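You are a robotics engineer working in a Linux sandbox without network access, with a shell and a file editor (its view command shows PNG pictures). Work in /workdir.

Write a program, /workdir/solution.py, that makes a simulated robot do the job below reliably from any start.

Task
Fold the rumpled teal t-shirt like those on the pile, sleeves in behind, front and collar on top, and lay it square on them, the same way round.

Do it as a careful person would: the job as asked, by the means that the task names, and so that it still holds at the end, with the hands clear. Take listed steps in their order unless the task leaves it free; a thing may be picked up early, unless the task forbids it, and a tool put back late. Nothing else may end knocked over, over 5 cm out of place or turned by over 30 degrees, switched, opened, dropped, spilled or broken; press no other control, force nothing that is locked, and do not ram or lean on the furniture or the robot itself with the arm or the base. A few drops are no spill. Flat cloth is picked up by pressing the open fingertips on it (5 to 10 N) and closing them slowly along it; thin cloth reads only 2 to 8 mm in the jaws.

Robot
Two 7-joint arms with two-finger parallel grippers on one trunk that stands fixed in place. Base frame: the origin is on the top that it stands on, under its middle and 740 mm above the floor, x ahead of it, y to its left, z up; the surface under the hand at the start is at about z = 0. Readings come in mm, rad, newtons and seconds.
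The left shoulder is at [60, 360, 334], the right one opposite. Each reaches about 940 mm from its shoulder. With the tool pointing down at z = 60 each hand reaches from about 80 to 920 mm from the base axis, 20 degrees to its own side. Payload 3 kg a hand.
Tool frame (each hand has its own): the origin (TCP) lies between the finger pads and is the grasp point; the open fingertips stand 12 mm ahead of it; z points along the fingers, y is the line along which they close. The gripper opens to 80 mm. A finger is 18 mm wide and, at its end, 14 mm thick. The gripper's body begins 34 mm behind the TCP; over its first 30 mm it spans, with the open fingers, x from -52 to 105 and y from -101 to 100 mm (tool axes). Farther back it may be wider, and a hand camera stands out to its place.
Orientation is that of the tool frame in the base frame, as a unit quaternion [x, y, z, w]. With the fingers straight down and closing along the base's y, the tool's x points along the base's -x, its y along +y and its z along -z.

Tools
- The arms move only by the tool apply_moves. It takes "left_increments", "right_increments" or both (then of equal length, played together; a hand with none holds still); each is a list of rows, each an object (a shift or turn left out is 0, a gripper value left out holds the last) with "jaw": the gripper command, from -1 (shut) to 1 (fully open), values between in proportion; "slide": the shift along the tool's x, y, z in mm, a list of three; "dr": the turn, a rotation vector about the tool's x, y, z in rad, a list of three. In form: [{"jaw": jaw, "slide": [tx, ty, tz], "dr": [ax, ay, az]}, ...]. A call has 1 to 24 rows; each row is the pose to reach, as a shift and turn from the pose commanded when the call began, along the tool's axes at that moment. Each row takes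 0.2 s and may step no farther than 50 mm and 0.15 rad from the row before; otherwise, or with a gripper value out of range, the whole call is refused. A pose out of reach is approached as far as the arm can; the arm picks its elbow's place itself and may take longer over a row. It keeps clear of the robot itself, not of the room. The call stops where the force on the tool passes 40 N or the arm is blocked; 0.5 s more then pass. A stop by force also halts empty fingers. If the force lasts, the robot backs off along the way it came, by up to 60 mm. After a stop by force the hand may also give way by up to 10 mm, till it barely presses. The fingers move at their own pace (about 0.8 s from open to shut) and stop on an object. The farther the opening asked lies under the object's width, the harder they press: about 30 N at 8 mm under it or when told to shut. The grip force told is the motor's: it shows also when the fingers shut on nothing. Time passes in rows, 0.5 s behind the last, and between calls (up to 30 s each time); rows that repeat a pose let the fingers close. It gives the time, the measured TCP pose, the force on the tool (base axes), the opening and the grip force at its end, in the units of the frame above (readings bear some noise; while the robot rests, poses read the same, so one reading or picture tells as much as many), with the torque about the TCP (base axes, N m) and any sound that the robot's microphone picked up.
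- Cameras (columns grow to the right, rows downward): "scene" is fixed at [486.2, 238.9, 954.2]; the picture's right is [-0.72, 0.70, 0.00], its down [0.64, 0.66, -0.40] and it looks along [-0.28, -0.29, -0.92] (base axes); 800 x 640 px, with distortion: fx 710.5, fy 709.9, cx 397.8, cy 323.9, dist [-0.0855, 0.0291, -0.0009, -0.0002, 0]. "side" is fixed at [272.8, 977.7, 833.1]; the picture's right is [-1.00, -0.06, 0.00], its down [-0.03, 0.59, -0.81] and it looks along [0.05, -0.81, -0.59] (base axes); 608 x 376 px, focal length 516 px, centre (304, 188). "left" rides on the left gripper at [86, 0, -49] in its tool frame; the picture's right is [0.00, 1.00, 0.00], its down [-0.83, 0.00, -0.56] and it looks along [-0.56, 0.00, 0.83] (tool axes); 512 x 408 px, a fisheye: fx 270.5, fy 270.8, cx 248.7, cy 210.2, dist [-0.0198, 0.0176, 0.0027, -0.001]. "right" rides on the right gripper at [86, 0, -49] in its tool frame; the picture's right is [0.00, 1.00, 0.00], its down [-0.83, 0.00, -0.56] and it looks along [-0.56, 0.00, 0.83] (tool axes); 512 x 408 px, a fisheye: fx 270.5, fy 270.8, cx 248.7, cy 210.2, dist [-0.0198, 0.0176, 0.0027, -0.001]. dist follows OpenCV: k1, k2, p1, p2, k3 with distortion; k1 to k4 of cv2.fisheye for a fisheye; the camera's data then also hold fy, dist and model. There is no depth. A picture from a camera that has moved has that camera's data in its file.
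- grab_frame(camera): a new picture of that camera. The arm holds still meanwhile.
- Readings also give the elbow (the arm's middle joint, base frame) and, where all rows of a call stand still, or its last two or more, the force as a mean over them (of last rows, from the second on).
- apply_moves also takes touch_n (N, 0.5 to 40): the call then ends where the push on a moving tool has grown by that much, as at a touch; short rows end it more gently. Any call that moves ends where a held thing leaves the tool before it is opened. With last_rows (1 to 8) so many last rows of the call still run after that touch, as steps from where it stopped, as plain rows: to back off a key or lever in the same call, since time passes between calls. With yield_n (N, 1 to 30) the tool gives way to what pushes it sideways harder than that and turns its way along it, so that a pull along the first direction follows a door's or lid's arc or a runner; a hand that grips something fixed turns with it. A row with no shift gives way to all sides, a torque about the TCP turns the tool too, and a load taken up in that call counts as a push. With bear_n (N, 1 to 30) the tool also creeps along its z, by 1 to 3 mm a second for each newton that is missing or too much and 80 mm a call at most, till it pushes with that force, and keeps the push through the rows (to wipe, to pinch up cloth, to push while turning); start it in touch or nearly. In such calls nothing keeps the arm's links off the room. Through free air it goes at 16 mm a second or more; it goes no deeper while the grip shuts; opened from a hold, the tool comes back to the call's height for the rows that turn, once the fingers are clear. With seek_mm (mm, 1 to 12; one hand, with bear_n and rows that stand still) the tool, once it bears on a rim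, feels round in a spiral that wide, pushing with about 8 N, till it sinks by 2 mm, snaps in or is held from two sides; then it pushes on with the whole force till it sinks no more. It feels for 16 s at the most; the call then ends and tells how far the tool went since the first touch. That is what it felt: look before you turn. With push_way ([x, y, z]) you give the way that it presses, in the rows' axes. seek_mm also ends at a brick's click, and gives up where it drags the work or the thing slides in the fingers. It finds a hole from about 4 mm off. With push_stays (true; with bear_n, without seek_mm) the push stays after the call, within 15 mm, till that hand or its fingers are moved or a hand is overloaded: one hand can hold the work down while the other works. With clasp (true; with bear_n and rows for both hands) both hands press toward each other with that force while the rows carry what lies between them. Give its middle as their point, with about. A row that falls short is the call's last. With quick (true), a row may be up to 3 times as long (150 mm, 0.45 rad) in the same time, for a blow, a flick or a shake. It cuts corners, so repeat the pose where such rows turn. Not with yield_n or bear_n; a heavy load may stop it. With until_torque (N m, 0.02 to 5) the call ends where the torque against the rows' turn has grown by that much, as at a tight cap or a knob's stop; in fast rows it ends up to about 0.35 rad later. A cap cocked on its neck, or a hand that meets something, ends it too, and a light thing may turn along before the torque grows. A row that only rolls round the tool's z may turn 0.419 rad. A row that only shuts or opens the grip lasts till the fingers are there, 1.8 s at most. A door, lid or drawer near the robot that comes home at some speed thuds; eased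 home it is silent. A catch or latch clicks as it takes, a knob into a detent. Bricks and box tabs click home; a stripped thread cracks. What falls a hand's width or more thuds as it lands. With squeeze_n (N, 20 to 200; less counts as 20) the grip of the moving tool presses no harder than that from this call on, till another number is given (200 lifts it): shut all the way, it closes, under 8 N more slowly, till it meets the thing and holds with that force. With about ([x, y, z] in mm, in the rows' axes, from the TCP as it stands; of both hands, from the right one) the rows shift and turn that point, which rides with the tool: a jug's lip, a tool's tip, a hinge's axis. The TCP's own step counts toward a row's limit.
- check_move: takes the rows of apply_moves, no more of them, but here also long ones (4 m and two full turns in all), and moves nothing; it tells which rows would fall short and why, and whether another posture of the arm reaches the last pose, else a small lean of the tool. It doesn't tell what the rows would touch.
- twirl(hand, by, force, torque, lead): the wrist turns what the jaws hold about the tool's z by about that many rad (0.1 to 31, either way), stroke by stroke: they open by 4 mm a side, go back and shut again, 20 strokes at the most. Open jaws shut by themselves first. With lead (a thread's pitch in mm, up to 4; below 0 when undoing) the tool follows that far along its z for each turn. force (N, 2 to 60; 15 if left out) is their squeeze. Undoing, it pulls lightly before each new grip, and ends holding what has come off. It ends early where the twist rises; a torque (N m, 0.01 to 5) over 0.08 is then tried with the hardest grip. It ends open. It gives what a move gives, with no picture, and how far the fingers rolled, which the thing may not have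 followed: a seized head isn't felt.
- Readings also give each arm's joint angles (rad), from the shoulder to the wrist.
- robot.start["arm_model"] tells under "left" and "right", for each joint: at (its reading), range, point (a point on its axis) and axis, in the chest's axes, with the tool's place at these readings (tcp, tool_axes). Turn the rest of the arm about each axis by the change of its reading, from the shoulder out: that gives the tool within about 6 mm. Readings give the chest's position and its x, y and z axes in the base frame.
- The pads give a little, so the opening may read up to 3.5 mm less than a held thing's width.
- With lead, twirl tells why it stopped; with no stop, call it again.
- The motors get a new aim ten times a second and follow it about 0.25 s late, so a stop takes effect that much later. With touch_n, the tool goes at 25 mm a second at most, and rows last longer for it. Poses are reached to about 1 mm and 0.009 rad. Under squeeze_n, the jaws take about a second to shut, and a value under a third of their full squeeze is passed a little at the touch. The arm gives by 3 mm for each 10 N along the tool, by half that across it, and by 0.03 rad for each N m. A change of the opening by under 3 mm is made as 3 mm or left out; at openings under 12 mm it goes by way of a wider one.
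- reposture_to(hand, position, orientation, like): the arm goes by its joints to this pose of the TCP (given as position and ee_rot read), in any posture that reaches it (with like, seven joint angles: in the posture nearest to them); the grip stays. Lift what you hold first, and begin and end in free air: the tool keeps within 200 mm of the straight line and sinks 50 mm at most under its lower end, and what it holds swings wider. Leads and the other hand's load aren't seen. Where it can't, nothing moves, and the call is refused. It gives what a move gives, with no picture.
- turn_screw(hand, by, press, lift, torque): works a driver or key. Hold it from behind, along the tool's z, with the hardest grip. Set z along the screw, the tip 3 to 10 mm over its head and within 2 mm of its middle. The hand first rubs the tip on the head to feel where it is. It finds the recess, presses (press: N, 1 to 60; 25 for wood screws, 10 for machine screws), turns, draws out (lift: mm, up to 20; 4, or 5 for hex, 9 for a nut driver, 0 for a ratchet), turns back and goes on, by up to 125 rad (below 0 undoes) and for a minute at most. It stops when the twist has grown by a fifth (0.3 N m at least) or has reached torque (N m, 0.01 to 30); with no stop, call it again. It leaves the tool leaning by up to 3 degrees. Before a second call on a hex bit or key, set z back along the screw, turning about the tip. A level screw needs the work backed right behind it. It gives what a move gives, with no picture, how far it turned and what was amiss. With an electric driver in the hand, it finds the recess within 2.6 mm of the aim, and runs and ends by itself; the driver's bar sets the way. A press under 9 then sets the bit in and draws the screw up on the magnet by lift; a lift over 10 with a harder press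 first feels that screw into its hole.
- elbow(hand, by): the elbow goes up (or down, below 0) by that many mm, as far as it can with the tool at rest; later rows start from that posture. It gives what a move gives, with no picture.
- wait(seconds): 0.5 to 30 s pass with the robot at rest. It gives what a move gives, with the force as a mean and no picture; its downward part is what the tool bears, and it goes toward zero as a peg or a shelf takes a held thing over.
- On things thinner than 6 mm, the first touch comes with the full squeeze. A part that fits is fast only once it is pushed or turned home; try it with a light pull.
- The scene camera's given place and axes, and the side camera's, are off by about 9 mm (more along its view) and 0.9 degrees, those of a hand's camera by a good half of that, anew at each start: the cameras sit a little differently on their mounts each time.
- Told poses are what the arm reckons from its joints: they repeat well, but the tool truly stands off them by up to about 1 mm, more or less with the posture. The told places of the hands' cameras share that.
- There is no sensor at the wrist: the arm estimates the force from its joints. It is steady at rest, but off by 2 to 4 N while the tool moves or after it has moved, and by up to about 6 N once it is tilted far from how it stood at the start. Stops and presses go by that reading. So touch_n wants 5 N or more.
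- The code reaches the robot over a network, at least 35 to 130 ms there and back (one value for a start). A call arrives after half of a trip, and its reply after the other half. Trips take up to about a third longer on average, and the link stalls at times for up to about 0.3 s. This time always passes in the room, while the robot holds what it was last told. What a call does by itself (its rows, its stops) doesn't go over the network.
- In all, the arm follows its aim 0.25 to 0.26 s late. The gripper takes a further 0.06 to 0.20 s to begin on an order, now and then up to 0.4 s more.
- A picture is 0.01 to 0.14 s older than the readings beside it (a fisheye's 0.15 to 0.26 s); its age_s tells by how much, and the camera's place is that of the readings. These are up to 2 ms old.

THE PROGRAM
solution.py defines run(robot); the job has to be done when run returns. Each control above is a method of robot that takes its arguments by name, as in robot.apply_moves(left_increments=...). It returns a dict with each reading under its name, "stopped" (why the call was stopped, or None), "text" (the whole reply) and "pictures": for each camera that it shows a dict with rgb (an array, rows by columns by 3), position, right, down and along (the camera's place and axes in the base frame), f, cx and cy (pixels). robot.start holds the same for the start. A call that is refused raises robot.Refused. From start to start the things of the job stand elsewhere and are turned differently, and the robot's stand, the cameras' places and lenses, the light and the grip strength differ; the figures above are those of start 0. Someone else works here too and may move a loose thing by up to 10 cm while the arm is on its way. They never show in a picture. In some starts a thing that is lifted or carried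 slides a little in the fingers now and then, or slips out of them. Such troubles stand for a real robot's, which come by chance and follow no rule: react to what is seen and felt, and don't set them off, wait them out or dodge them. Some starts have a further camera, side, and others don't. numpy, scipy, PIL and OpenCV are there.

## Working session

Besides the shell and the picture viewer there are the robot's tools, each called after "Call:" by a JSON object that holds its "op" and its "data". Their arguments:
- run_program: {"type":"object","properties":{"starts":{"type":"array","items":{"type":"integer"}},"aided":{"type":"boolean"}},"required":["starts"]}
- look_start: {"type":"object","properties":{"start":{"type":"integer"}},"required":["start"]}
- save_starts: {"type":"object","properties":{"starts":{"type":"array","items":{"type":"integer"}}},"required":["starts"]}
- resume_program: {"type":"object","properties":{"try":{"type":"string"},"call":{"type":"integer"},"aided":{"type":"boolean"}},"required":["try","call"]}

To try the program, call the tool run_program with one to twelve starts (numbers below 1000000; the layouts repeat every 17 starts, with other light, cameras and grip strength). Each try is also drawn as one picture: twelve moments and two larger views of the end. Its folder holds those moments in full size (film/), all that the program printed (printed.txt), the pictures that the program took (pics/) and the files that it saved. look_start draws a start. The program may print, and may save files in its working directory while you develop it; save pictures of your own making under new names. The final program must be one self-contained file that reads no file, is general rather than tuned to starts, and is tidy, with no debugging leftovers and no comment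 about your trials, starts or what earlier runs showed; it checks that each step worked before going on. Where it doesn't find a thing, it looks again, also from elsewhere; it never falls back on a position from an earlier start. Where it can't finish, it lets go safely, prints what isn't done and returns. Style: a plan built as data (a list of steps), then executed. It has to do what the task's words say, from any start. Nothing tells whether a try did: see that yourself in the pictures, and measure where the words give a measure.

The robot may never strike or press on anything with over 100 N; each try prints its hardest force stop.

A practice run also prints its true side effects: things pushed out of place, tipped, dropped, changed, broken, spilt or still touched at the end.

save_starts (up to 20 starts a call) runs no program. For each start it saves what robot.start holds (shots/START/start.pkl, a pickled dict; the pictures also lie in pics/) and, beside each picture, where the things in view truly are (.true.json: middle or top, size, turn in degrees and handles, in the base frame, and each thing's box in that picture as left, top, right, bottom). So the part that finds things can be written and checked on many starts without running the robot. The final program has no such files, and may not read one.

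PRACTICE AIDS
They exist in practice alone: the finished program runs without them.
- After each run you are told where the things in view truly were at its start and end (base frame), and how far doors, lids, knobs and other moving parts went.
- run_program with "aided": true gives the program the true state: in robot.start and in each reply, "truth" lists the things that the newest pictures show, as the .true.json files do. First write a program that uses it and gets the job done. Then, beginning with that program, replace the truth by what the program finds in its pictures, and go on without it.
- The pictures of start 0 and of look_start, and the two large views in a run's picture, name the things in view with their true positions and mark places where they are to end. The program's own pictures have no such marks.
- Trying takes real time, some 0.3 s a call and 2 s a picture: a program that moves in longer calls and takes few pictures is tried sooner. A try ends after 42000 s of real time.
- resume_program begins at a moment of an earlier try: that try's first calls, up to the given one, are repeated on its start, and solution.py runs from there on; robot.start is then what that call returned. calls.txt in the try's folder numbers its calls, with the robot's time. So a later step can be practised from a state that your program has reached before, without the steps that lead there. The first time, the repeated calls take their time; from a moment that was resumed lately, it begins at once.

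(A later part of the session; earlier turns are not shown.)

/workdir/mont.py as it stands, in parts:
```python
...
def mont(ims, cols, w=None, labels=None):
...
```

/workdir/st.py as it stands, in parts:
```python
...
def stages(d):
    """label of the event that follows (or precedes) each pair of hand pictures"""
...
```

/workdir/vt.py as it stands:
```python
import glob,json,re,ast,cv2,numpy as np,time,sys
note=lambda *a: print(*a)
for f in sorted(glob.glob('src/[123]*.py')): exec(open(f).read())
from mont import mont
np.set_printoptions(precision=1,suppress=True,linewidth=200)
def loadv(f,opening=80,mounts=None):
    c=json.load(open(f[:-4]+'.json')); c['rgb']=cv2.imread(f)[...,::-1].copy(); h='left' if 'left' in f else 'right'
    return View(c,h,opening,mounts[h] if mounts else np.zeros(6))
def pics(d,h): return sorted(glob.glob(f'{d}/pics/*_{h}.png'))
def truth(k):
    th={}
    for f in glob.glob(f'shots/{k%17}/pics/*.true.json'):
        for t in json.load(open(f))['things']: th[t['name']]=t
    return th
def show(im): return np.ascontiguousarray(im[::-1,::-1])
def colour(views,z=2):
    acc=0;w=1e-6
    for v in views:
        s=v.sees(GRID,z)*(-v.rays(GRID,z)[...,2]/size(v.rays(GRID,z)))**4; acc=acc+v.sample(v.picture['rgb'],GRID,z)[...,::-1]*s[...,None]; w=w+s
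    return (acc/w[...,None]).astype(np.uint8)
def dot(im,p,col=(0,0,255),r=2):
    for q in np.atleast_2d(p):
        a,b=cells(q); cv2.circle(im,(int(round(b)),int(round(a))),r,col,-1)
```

View /workdir/tmp/end.png

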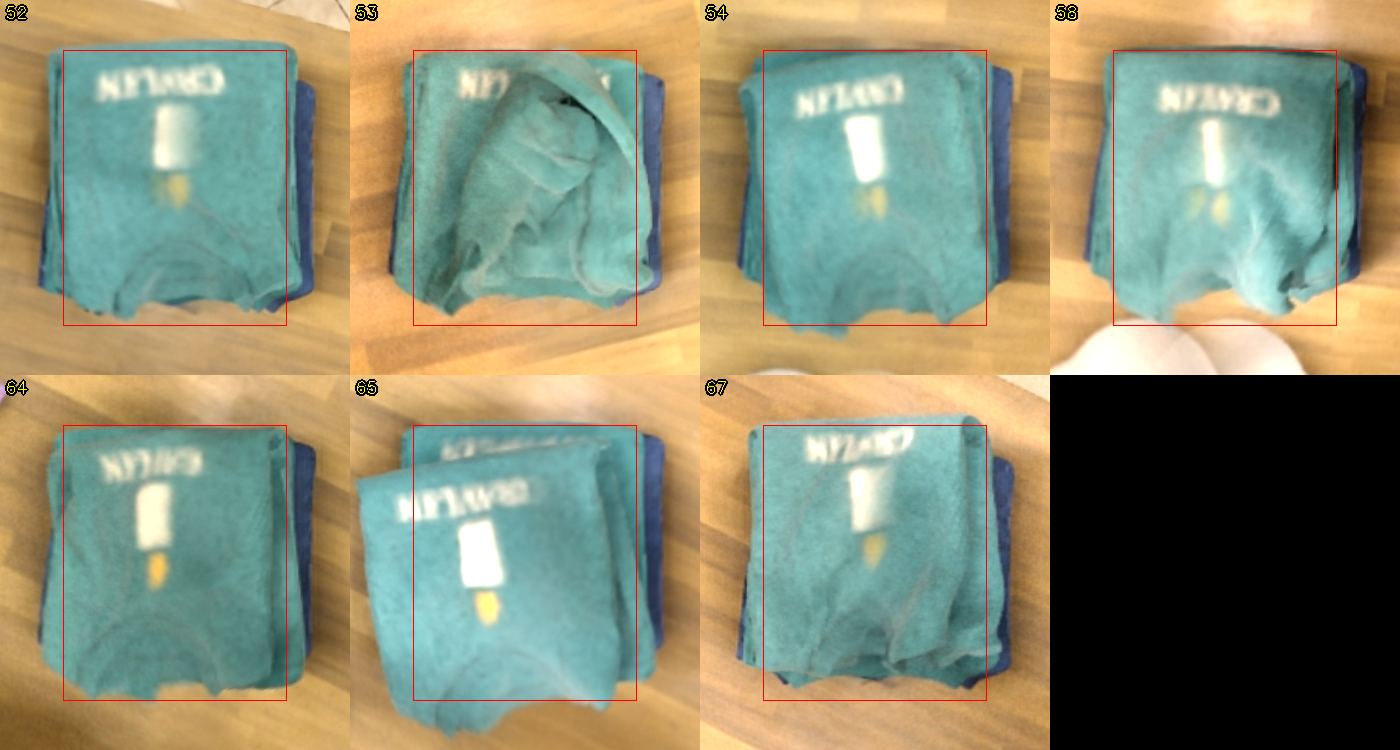

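View /workdir/tmp/packet.png

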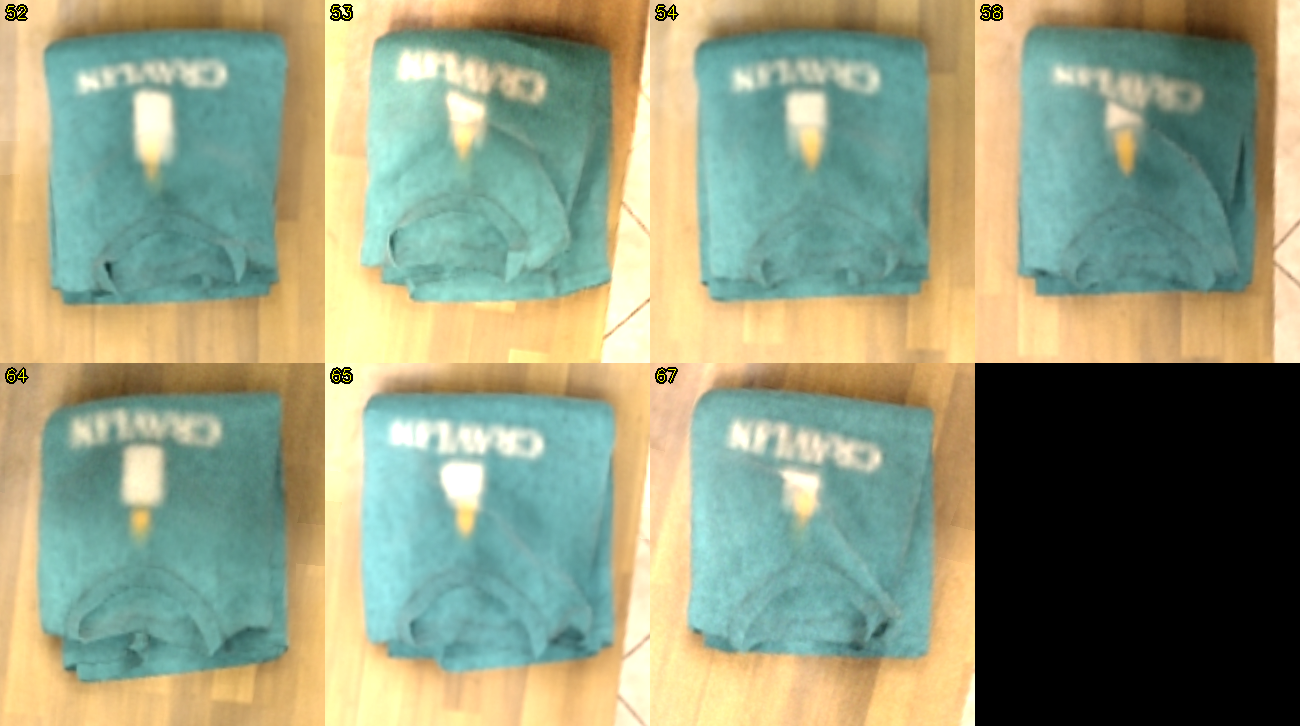

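View /workdir/tmp/strip.png

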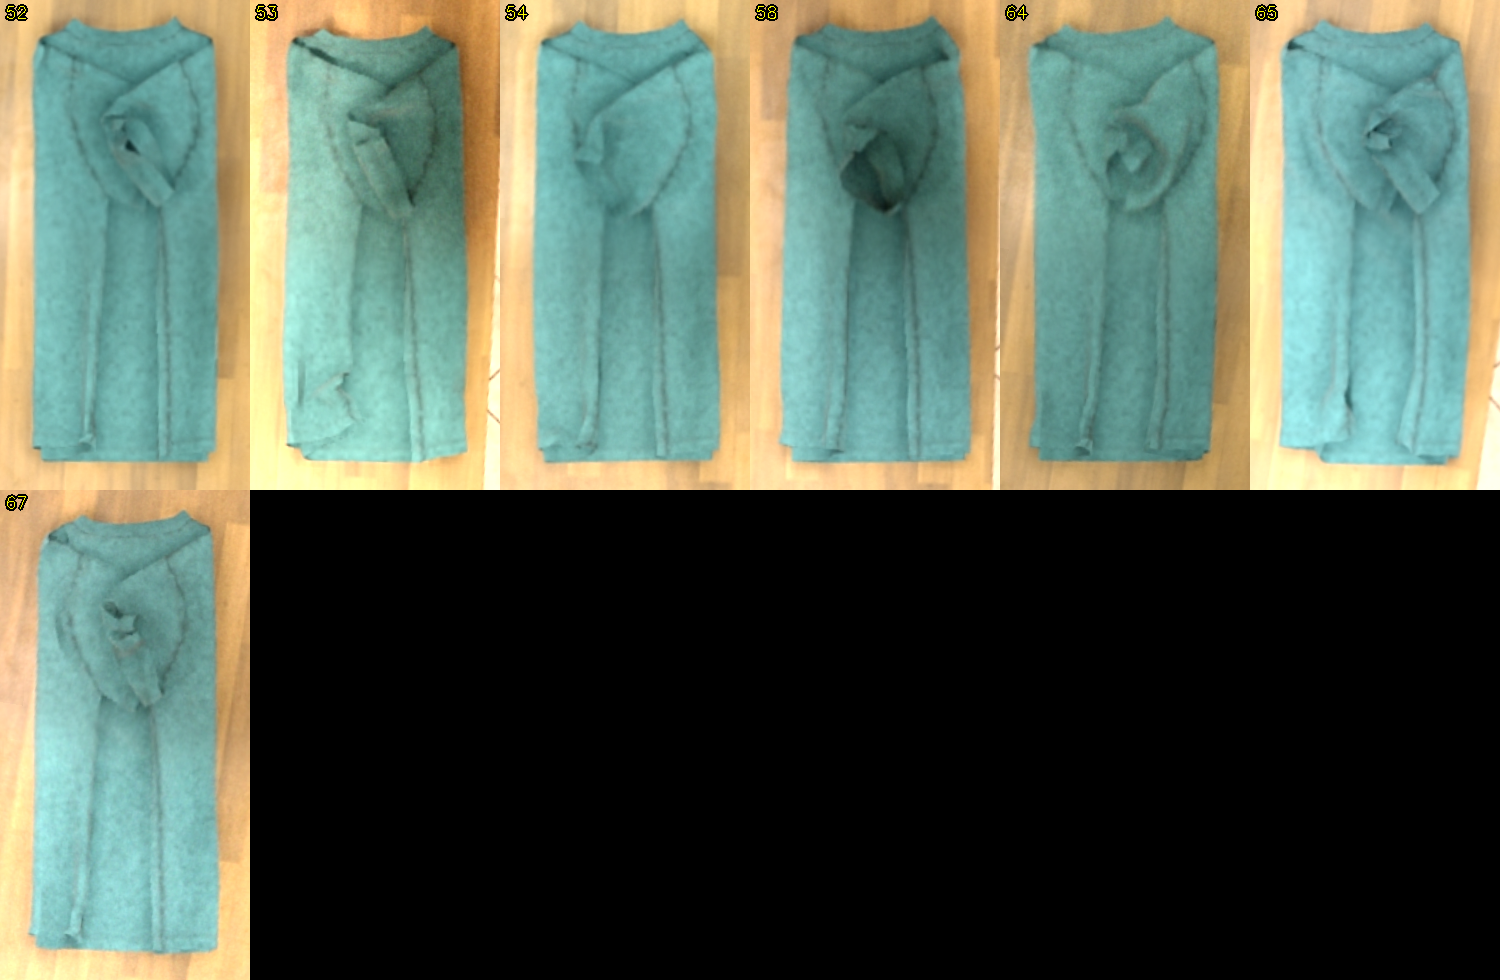

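View /workdir/tmp/turned.png

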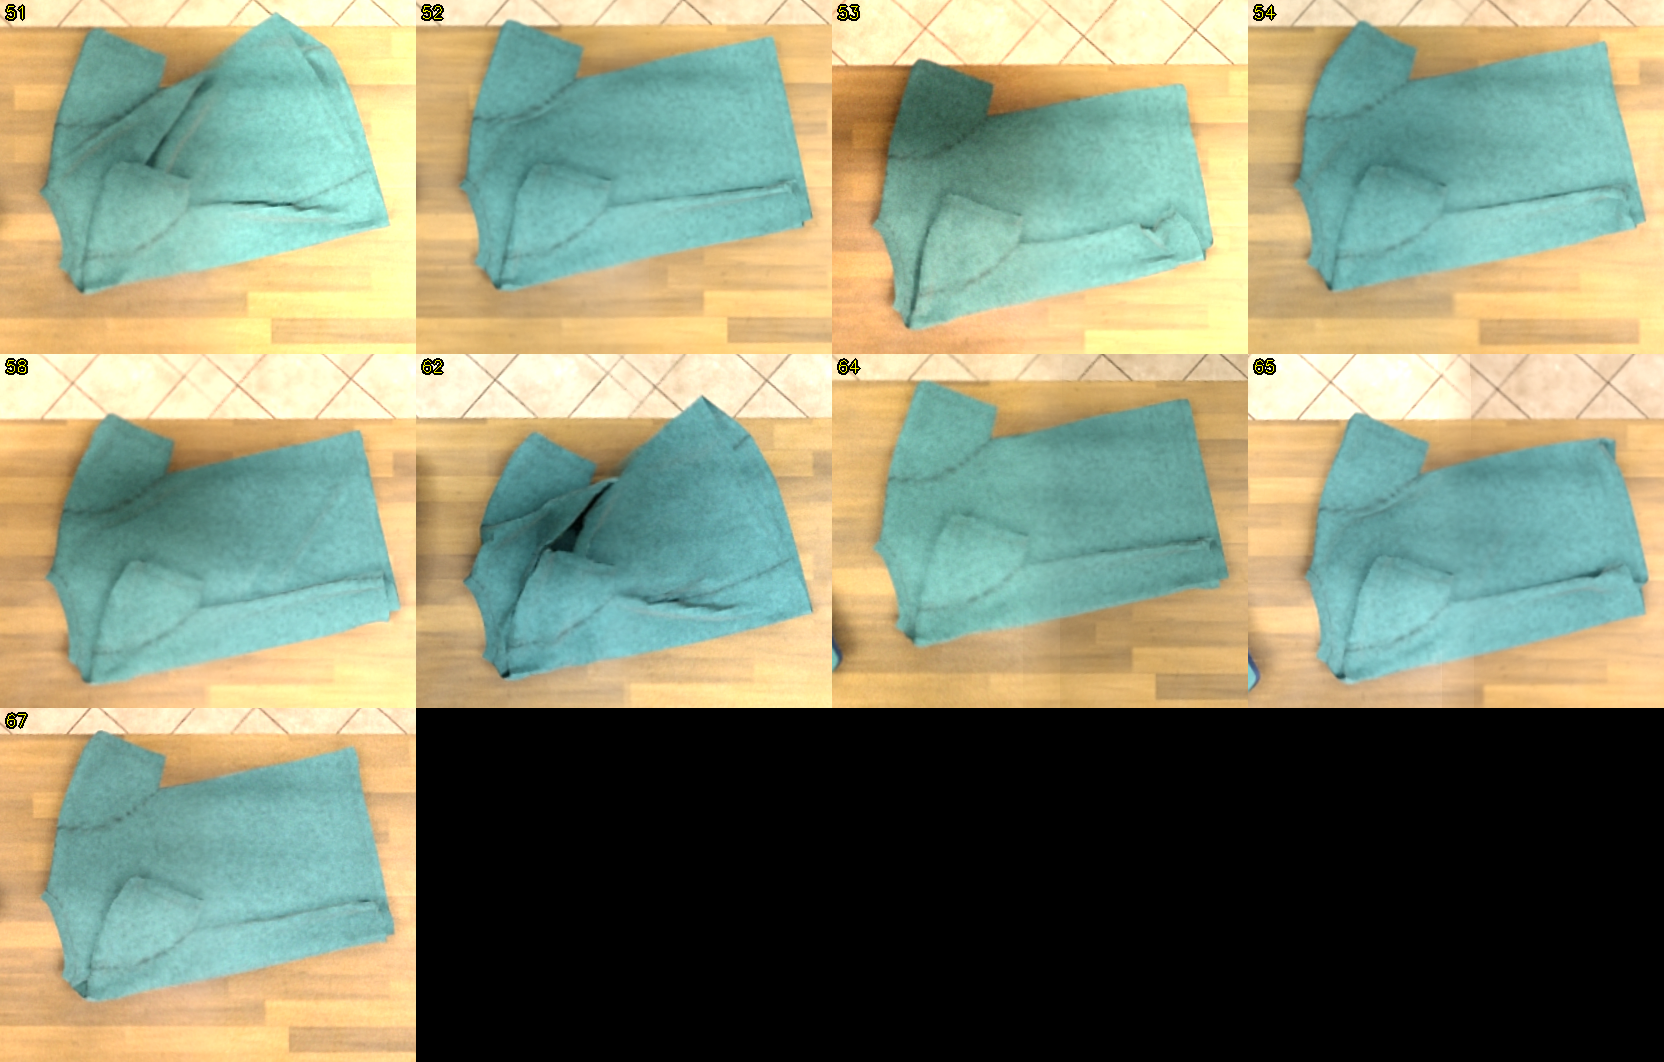

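View /workdir/tmp/flat.png

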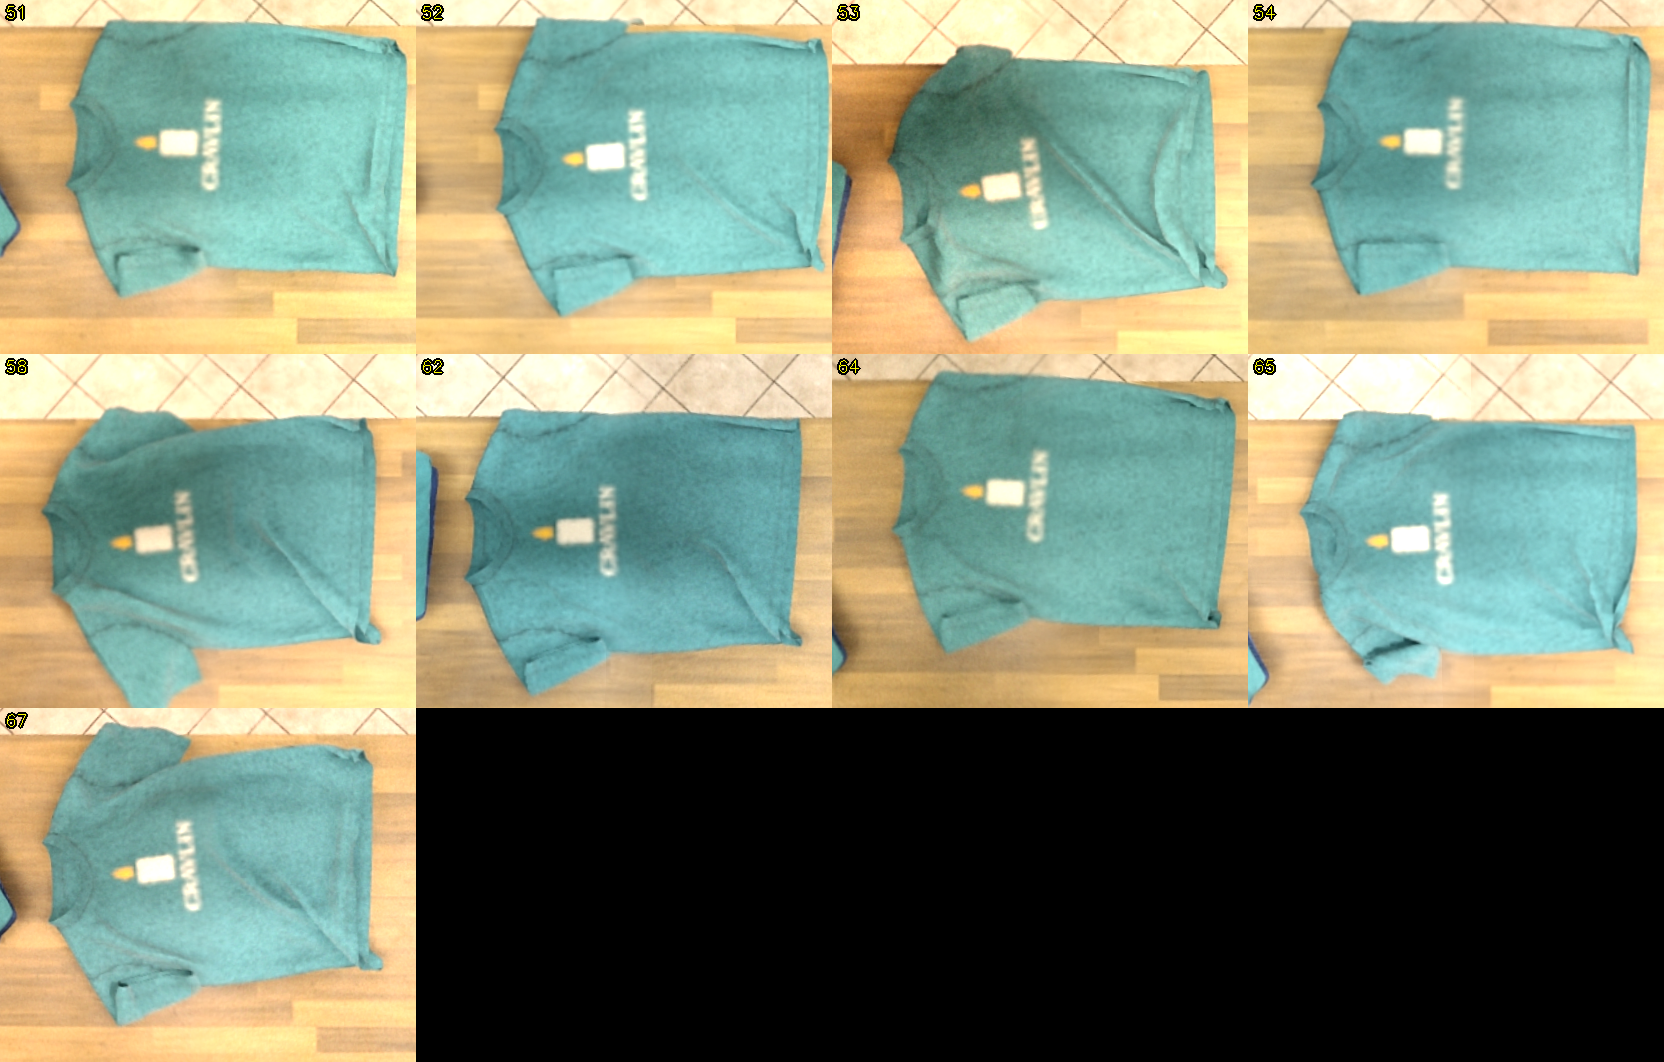

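View /workdir/runs/009_start52/film.png

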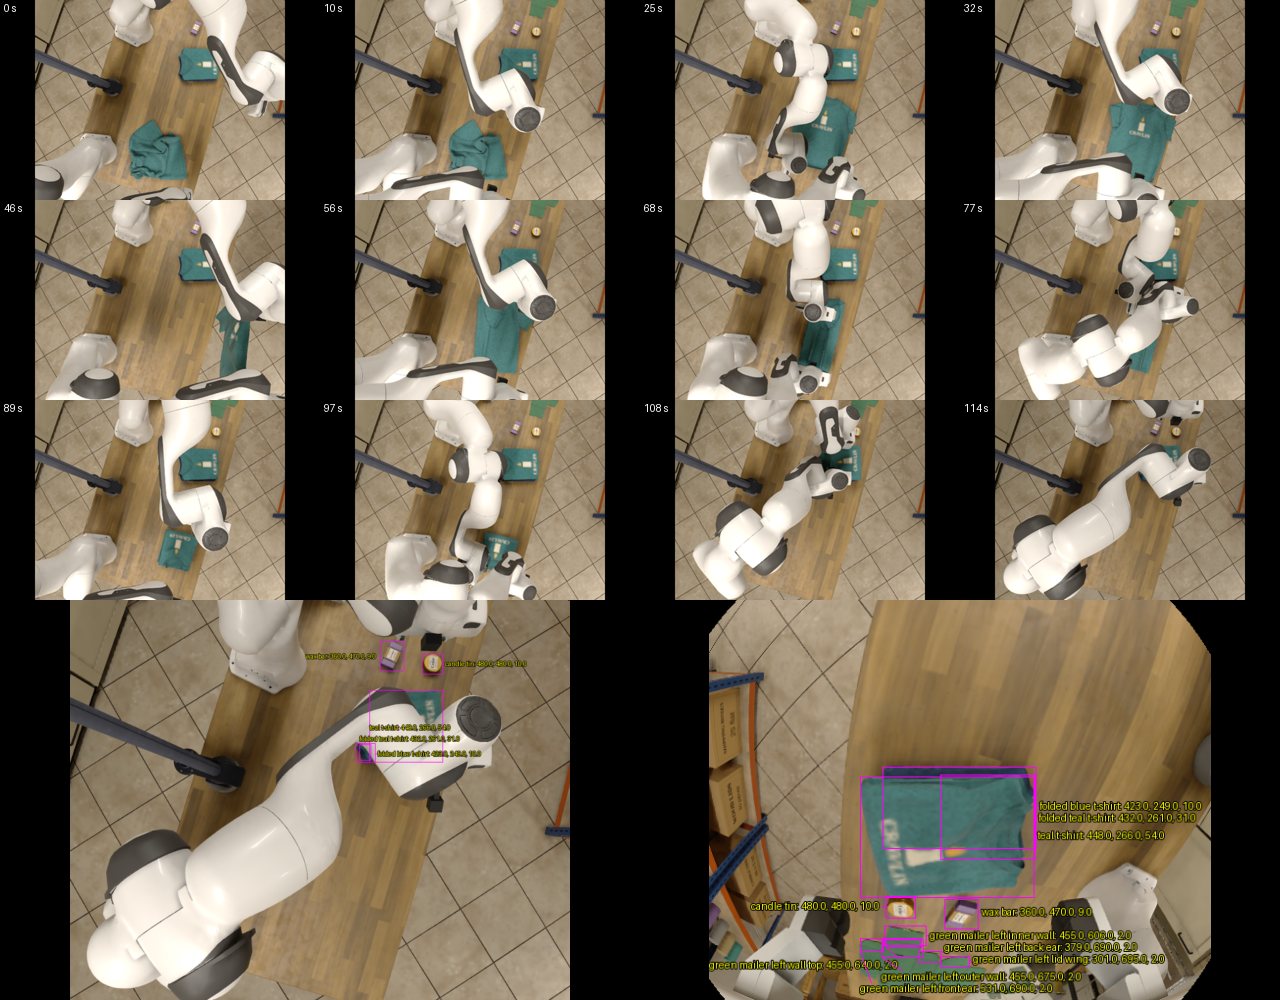

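```bash
cd /workdir && for d in runs/009_* runs/008_*; do echo "$d $(grep -E 'pinched|\] up|\] hang|rolled|carried' $d/log.txt | sed -E 's/\| q.*//; s/\[[0-9.]+ r[0-9]+ c[0-9]+\] //; s/\| [lr] \[[-0-9]+, [-0-9]+, ([-0-9]+)\] Fz[-0-9]+ o/z\1:/g; s/pinched/P/' | tr '\n' ' ') $(grep -E '^turned' $d/log.txt | sed 's/.*width//')"; done; cat > tmp/h.py <<'E'
import sys; sys.path.insert(0,'.')
from st import *
ims=[];lab=[]
for k in ['51','62','53','54']:
    d='runs/009_start'+k; S=stages(d)
    for tag,h in (('hover 1',1),('END turn_over',1)):
        key=[x for x in S if tag in x][0]
        im=cv2.imread(S[key][h]); ims.append(np.clip(im*1.3,0,255).astype(np.uint8)); lab.append(k+' '+tag)
cv2.imwrite('tmp/a.png',mont(ims,4,None,lab))
E
python tmp/h.py
```

```text
runs/009_start51 P z14:2.7 z16:3.4  hang z439:2.7 z437:3.4  P z16:3.8 z15:2.3  up z366:3.8 z367:2.3    286.717
runs/009_start52 P z15:2.7 z16:3.3  hang z438:2.5 z438:3.3  P z15:4.2 z15:3.7  up z370:4.0 z370:3.7  P z15:1.8 z15:2.4  P z18:4.5 z18:4.1  rolled z66:4.2 z68:3.8  P z20:4.4 z20:4.2  carried z300:4.2 z300:4.0    248.502
runs/009_start53 P z14:3.6 z16:3.1  hang z437:2.4 z440:3.1  P z16:3.8 z15:3.4  up z367:3.8 z367:3.4  P z15:2.4 z15:2.2  P z18:2.9 z17:0.0  P z18:2.9 z17:1.9  rolled z68:2.9 z67:1.9  P z20:7.7 z17:6.2  carried z300:6.7 z300:5.8    241.702
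runs/009_start54 P z14:3.1 z16:3.4  hang z438:2.8 z438:3.1  P z15:3.6 z15:3.6  up z366:3.6 z366:3.6  P z16:3.4 z15:2.2  P z17:2.8 z18:3.4  rolled z97:2.8 z97:2.5  P z19:8.7 z21:7.0  carried z300:8.1 z300:6.2    249.5
runs/009_start57 P z14:3.8 z16:3.5  hang z438:3.5 z436:3.1   
runs/009_start58 P z14:2.7 z16:3.7  hang z438:2.4 z437:3.4  P z15:3.7 z16:3.4  up z367:3.7 z368:3.4  P z15:3.4 z15:2.4  P z16:2.0 z18:0.0  P z16:2.0 z18:2.0  rolled z97:1.7 z98:2.0  P z20:7.5 z18:8.8  carried z300:6.8 z300:8.2    249.444
runs/009_start60 P z15:2.7 z16:2.6  hang z438:2.6 z439:2.6   
runs/009_start62 P z15:3.2 z16:3.2  hang z438:3.2 z439:3.2  P z15:3.2 z15:2.8  up z368:3.2 z367:2.6    287.035
runs/009_start63 P z14:3.3 z16:3.9  hang z438:3.0 z437:3.6   
runs/009_start64 P z14:3.4 z16:3.7  hang z438:3.4 z437:3.4  P z15:3.1 z15:5.6  up z366:3.1 z365:3.4  P z15:1.9 z15:2.5  P z18:2.5 z19:1.9  rolled z97:2.2 z99:1.6  P z18:7.8 z19:5.3  carried z300:4.0 z299:5.0    244.558
runs/009_start65 P z14:3.2 z16:3.6  hang z437:3.0 z438:3.4  P z15:3.6 z15:2.6  up z367:3.6 z367:2.6  P z14:2.2 z15:2.8  P z18:2.8 z18:0.0  P z18:2.8 z18:3.6  rolled z96:2.6 z97:3.4  P z18:4.8 z19:5.0  carried z299:4.4 z300:4.8    244.567
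runs/009_start67 P z13:2.9 z15:4.0  hang z436:2.9 z437:3.6  P z15:4.6 z15:3.6  up z367:4.5 z367:3.6  P z15:2.5 z15:2.2  P z17:3.9 z17:0.0  P z17:3.9 z17:3.3  rolled z97:3.8 z98:2.9  P z20:9.3 z17:8.4  carried z300:8.5 z300:7.9    252.21
runs/008_start34 P z14:3.1 z15:2.7  hang z437:3.1 z440:2.5  P z15:4.2 z15:3.4  up z366:4.0 z365:3.4  P z15:2.7 z15:1.9  P z17:4.2 z17:4.8  rolled z67:3.8 z66:1.9  P z19:3.8 z21:6.1  carried z300:3.6 z300:4.3    241.862
runs/008_start35 P z14:3.4 z16:3.4  hang z438:3.2 z437:3.4  P z15:3.8 z16:2.7  up z367:3.8 z365:2.5  P z15:4.1 z7:0.0  P z15:4.1 z5:0.0  P z15:4.1 z8:0.0    272.163
runs/008_start36 P z14:3.5 z16:2.7  hang z438:3.5 z439:2.7  P z15:3.1 z15:4.3  up z366:3.1 z366:2.7  P z15:2.3 z15:2.7  P z18:5.5 z18:0.0  P z18:5.5 z17:6.2  rolled z126:4.7 z127:6.2    242.087
runs/008_start37 P z15:3.0 z16:3.4  hang z438:2.9 z439:3.4  P z15:3.6 z15:2.7  up z367:3.6 z366:2.7  P z15:4.0 z15:2.3  P z17:5.5 z18:1.7  rolled z68:5.1 z68:1.7  P z21:8.0 z17:5.9  carried z301:4.0 z300:3.4    244.006
runs/008_start40 P z14:3.1 z16:3.6  hang z436:2.7 z438:3.4  P z15:3.1 z15:4.8  up z366:3.1 z366:4.6  P z15:3.7 z15:2.0  P z17:4.1 z18:2.0  rolled z96:3.7 z97:2.0    242.34
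runs/008_start41 P z14:3.1 z16:3.1  hang z438:2.9 z437:3.1  P z15:3.6 z16:2.1  up z367:3.6 z366:2.1    282.292
runs/008_start43 P z14:2.8 z16:3.9  hang z438:2.8 z437:2.5  P z15:4.5 z15:4.7  up z367:4.4 z367:4.6  P z15:5.0 z15:2.2  P z17:3.0 z17:0.0  P z17:3.0 z18:4.7  rolled z64:3.0 z67:4.5    245.888
runs/008_start45 P z14:3.7 z16:4.1  hang z437:2.2 z437:2.6  P z15:4.8 z16:4.4  up z367:4.4 z365:3.0  P z15:2.6 z15:2.2  P z16:4.4 z17:0.0  P z16:4.4 z18:1.9    260.41
runs/008_start46 P z14:3.9 z16:3.7  hang z437:3.7 z439:3.6  P z15:4.5 z15:3.0  up z368:4.3 z368:2.8    282.527
runs/008_start47 P z13:3.6 z16:3.9  hang z439:3.2 z436:3.6  P z16:4.1 z15:2.6  up z366:4.1 z366:2.6  P z15:2.6 z15:2.7  P z18:3.6 z18:2.6  rolled z68:3.6 z67:2.4  P z18:6.1 z20:4.4  carried z301:4.8 z300:4.1    243.704
runs/008_start48 P z14:3.5 z16:3.8  hang z438:3.2 z439:2.6  P z16:3.8 z16:3.5  up z366:3.5 z367:2.2  P z16:3.8 z15:2.6  P z15:3.5 z18:4.5  rolled z96:3.5 z97:2.6    251.208
runs/008_start50 P z15:3.8 z16:4.6  hang z438:3.4 z438:2.7  P z16:4.6 z15:4.9  up z367:4.2 z365:2.7  P z16:2.3 z15:2.7  P z17:4.2 z17:4.6  rolled z125:4.2 z124:1.9  P z18:4.9 z19:6.1  carried z299:4.2 z300:4.6    240.823
```

View /workdir/tmp/a.png

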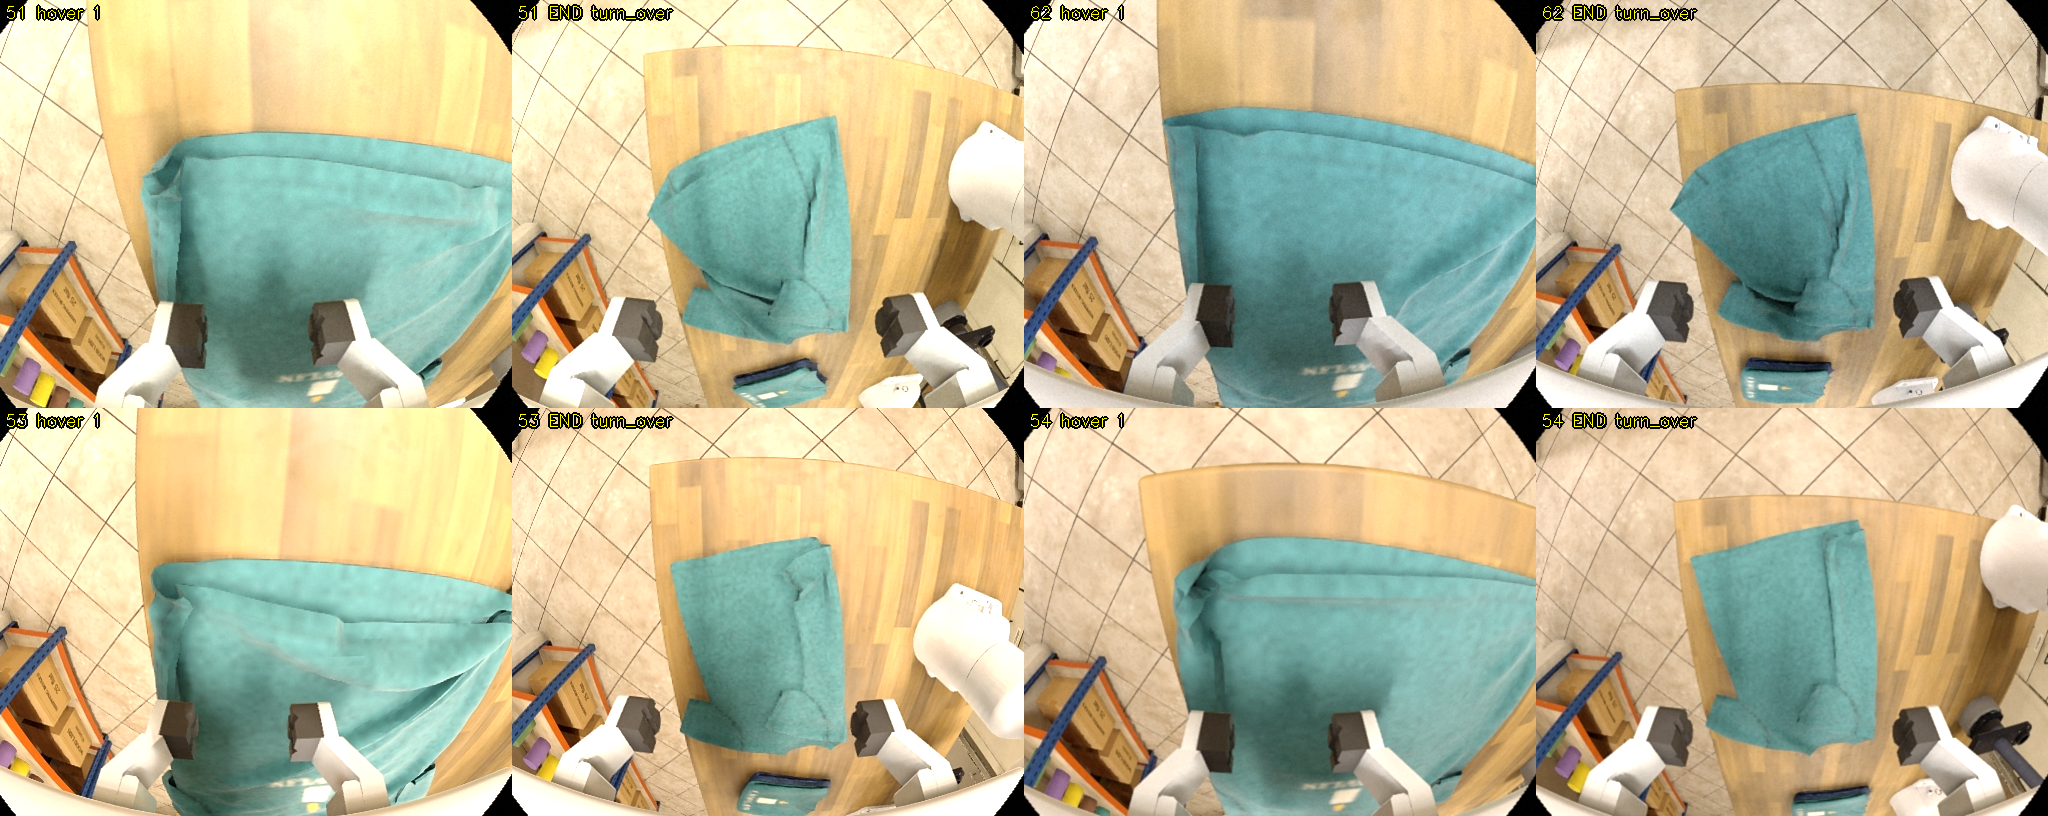

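```bash
cd /workdir
grep -n -A12 "^def spread_out" runs/008_start40/solution.py | tail -5; sed -n '/^def spread_out/,/^def check_spread/p' runs/008_start40/solution.py | tail -9; grep -n "SHOULDER_GRIP\|take_hold(pair(grip" runs/008_start40/solution.py; tail -8 runs/008_start40/solution.py; for k in 52 53 54 58 64 65 67; do echo "== $k"; grep -E "^stack|placed|^across|hem now|^table|^strip" runs/009_start$k/log.txt | cut -c1-200; done; tail -3 runs/009_start57/calls.txt | cut -c1-400; grep -n "opening=\|flip" exp/e4.py | head -20
```

```text
661-    end = max(top - 445, job.right + 25, -440)
662-    note('hem', places, facing, span, 'lay', x, top, end)  #dbg
663-    job.arms.carry(pair(Frame(hem.origin - (30, 0), facing), size(places['left'] - places['right']), 120, spread=6),
664-                   pair(Frame((x, (hem.origin[1] + top) / 2 - 45), 45), span, 450, spread=15),
665-                   pair(Frame((x, top), 90), span, 440, spread=15), step=42)
    job.arms.carry(pair(Frame((x, (top + end) / 2), 90), span, 235, spread=15, back=(-10, 0)),
                   pair(Frame((x, 0.2 * top + 0.8 * end), 90), span, 110, spread=(-4, 15), back=(-12, -6)),
                   pair(Frame((x, end), 90), span, 26, spread=(-12, 12), back=(-15, -10)), step=42)
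    shot('laid')  #dbg
    job.arms.release(np.array([0, -15]), up=100)
    job.look(np.array([x, end + 195]))


def check_spread(job):
704:    job.take_hold(pair(grip, span - 4, TOUCH, spread=-4, opening=36), -grip.u)
    if t:
        C = [(337,-287),(334,-299),(315,-378),(341,-99),(336,-301),(357,-290),(316,-267),(296,-102),(337,-299),(300,-157),(316,-314),(294,-145),(309,-135),(341,-336),(297,-153),(386,-312),(370,-323)]
        k = int(np.argmin([np.hypot(t['centre'][0] - a, t['centre'][1] - b) for a, b in C]))
    var = VARIANTS(k); globals().update(var); note('layout', k, var)
def VARIANTS(k):
    i = [0, 1, 2, 3, 6, 7, 9, 11, 12, 13, 14, 16, 4, 5, 8, 10, 15].index(k)
    return dict(ROLL=(70, 100, 130)[i % 3], SIDE_LEAN=(0, 15)[i % 2], CLOSING=(4, 7)[i // 6 % 2],
                STACK_OPENING=(56, 48, 64)[i // 2 % 3])
== 52
table 608.0 -520.0 pile [432.2 259.9] 15.814 219.767 177.857
strip [ 458.9 -360.9] 92.734 length 437.965 widths [184.3 187.9 186.4 186.4 188.3 188.3 186.8 184.4 186.2 186.4]
across 160.52 [424.6 424.8] slide 45
hem now 26.456
stack 156.635 [-193.4 -188.1] length 174.791
[108.5 r2506 c87] placed | l [349, 318, 79] Fz0 o4.2 | r [391, 166, 78] Fz2 o4.0 | q [0.7, -0.0, -0.6, 2.9, 0.6, 0.4, -1.8] [1.0, 0.6, 0.0, 2.0, 0.4, 0.4, -1.2]
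== 53
table 558.0 -618.0 pile [339.7 113.3] -13.536 216.027 177.769
strip [ 445.5 -485.4] 93.019 length 427.49 widths [180.3 184.  186.4 186.5 184.5 182.5 178.5 176.5 176.5 176.3]
across 156.444 [422.9 418.3] slide 160
hem now 168.608
stack 165.319 [-166.1 -170.7] length 140.397
[115.2 r2698 c88] placed | l [328, 202, 79] Fz0 o6.7 | r [289, 41, 78] Fz0 o5.8 | q [-1.2, 0.4, 1.4, 2.9, -0.7, 0.3, -1.0] [-1.3, -0.4, 2.5, 2.5, 1.3, 0.2, -1.3]
== 54
table 606.0 -420.0 pile [319.5 337.6] 6.005 221.475 180.164
strip [ 454.2 -362.9] 92.401 length 436.546 widths [184.3 184.7 187.9 186.4 186.4 186.4 184.2 182.3 183.6 180.1]
across 158.661 [421.2 419.9] slide 45
hem now 39.202
stack 156.415 [-186.3 -181.5] length 161.912
[100.7 r2541 c85] placed | l [261, 410, 94] Fz-2 o7.8 | r [276, 254, 79] Fz-2 o6.2 | q [0.1, -0.1, -0.6, 3.0, 0.2, 0.9, -2.1] [1.5, 0.6, -0.2, 1.9, 0.6, 0.4, -0.9]
== 58
table 558.0 -420.0 pile [278.7 349.3] 7.053 219.654 181.281
strip [ 437.4 -360.3] 91.523 length 434.065 widths [191.6 192.  192.2 189.3 187.4 184.2 183.6 182.1 180.1 174.6]
across 159.142 [423.6 422.3] slide 35
hem now 43.416
stack 160.095 [-175.1 -172.6] length 145.844
[114.1 r2590 c88] placed | l [233, 425, 101] Fz1 o6.5 | r [252, 266, 79] Fz1 o8.2 | q [-2.5, 0.9, 1.5, 2.9, -0.8, 1.2, -1.5] [0.8, 0.7, 0.4, 1.9, -0.4, 0.4, -0.2]
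== 64
table 606.0 -618.0 pile [297.4 157.2] 26.323 218.982 178.864
strip [ 467.4 -443.1] 98.816 length 428.178 widths [183.5 178.8 181.8 183.3 185.1 184.7 184.8 184.8 187.4 190.1]
across 158.52 [424.9 423.5] slide 130
hem now 127.672
stack 167.0 [-185.3 -184.5] length 162.914
[101.9 r2509 c85] placed | l [214, 207, 84] Fz4 o4.0 | r [287, 60, 78] Fz0 o5.0 | q [1.4, -0.1, -0.7, 3.0, 0.1, 0.8, -0.5] [0.8, 0.3, 0.3, 2.5, 0.6, 0.2, -1.5]
== 65
table 556.0 -470.0 pile [272.6 219.1] 25.414 217.466 177.05
strip [ 450.3 -385.6] 98.509 length 435.14 widths [184.8 185.2 187.3 189.8 190.  189.4 188.4 187.8 188.3 185.9]
across 162.886 [424.7 418.9] slide 70
hem now 83.902
stack 167.0 [-182.7 -187.2] length 168.918
[108.4 r2612 c88] placed | l [182, 268, 121] Fz-2 o4.2 | r [253, 119, 78] Fz2 o4.8 | q [1.5, -0.5, -1.3, 3.0, -0.3, 1.2, -0.5] [1.0, 0.4, 0.2, 2.4, 0.4, 0.2, -1.3]
== 67
table 606.0 -520.0 pile [415.5 241.8] 26.389 218.645 177.819
strip [ 463.7 -377.2] 98.981 length 432.303 widths [190.1 188.8 187.  184.7 183.1 184.8 182.8 182.2 179.3 179.9]
across 157.687 [418.2 425.9] slide 70
hem now 80.151
stack 163.918 [-166.8 -175.4] length 143.081
[110.6 r2688 c88] placed | l [350, 300, 78] Fz0 o8.2 | r [422, 152, 78] Fz-1 o7.9 | q [1.5, -0.3, -1.7, 3.0, -0.4, 0.4, -0.8] [0.5, 0.6, 0.5, 2.0, -0.1, 0.5, -1.1]
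21 23.0 s grab_frame
22 23.1 s grab_frame
23 23.1 s grab_frame
27:        # 2 flip by the far fold line
40:        look(g,E-170,yA+80,B2[1]-50,'flipped')
```

```bash
cd /workdir && cat > tmp/h.py <<'E'
import sys; sys.path.insert(0,'.')
from st import *
ims=[];lab=[]
for k in ['52','53','64','65']:
    d='runs/009_start'+k; S=stages(d); print(list(S))
    for tag,h in (('hover 3',1),('hover 4',1),('carried',0),('carried',1)):
        key=[x for x in S if tag in x][0]
        im=cv2.imread(S[key][h]); ims.append(np.clip(im*1.3,0,255).astype(np.uint8)); lab.append(k+' '+tag+' '+'LR'[h])
cv2.imwrite('tmp/a.png',mont(ims,4,None,lab))
E
python tmp/h.py | head -1
```

```text
['after ', 'hover 0', 'END spread_out', 'hover 1', 'END turn_over', 'hover 2', 'END fold_side', 'hover 3', 'after rolled', 'END fold_across', 'hover 4', 'carried', 'after END stack']
```

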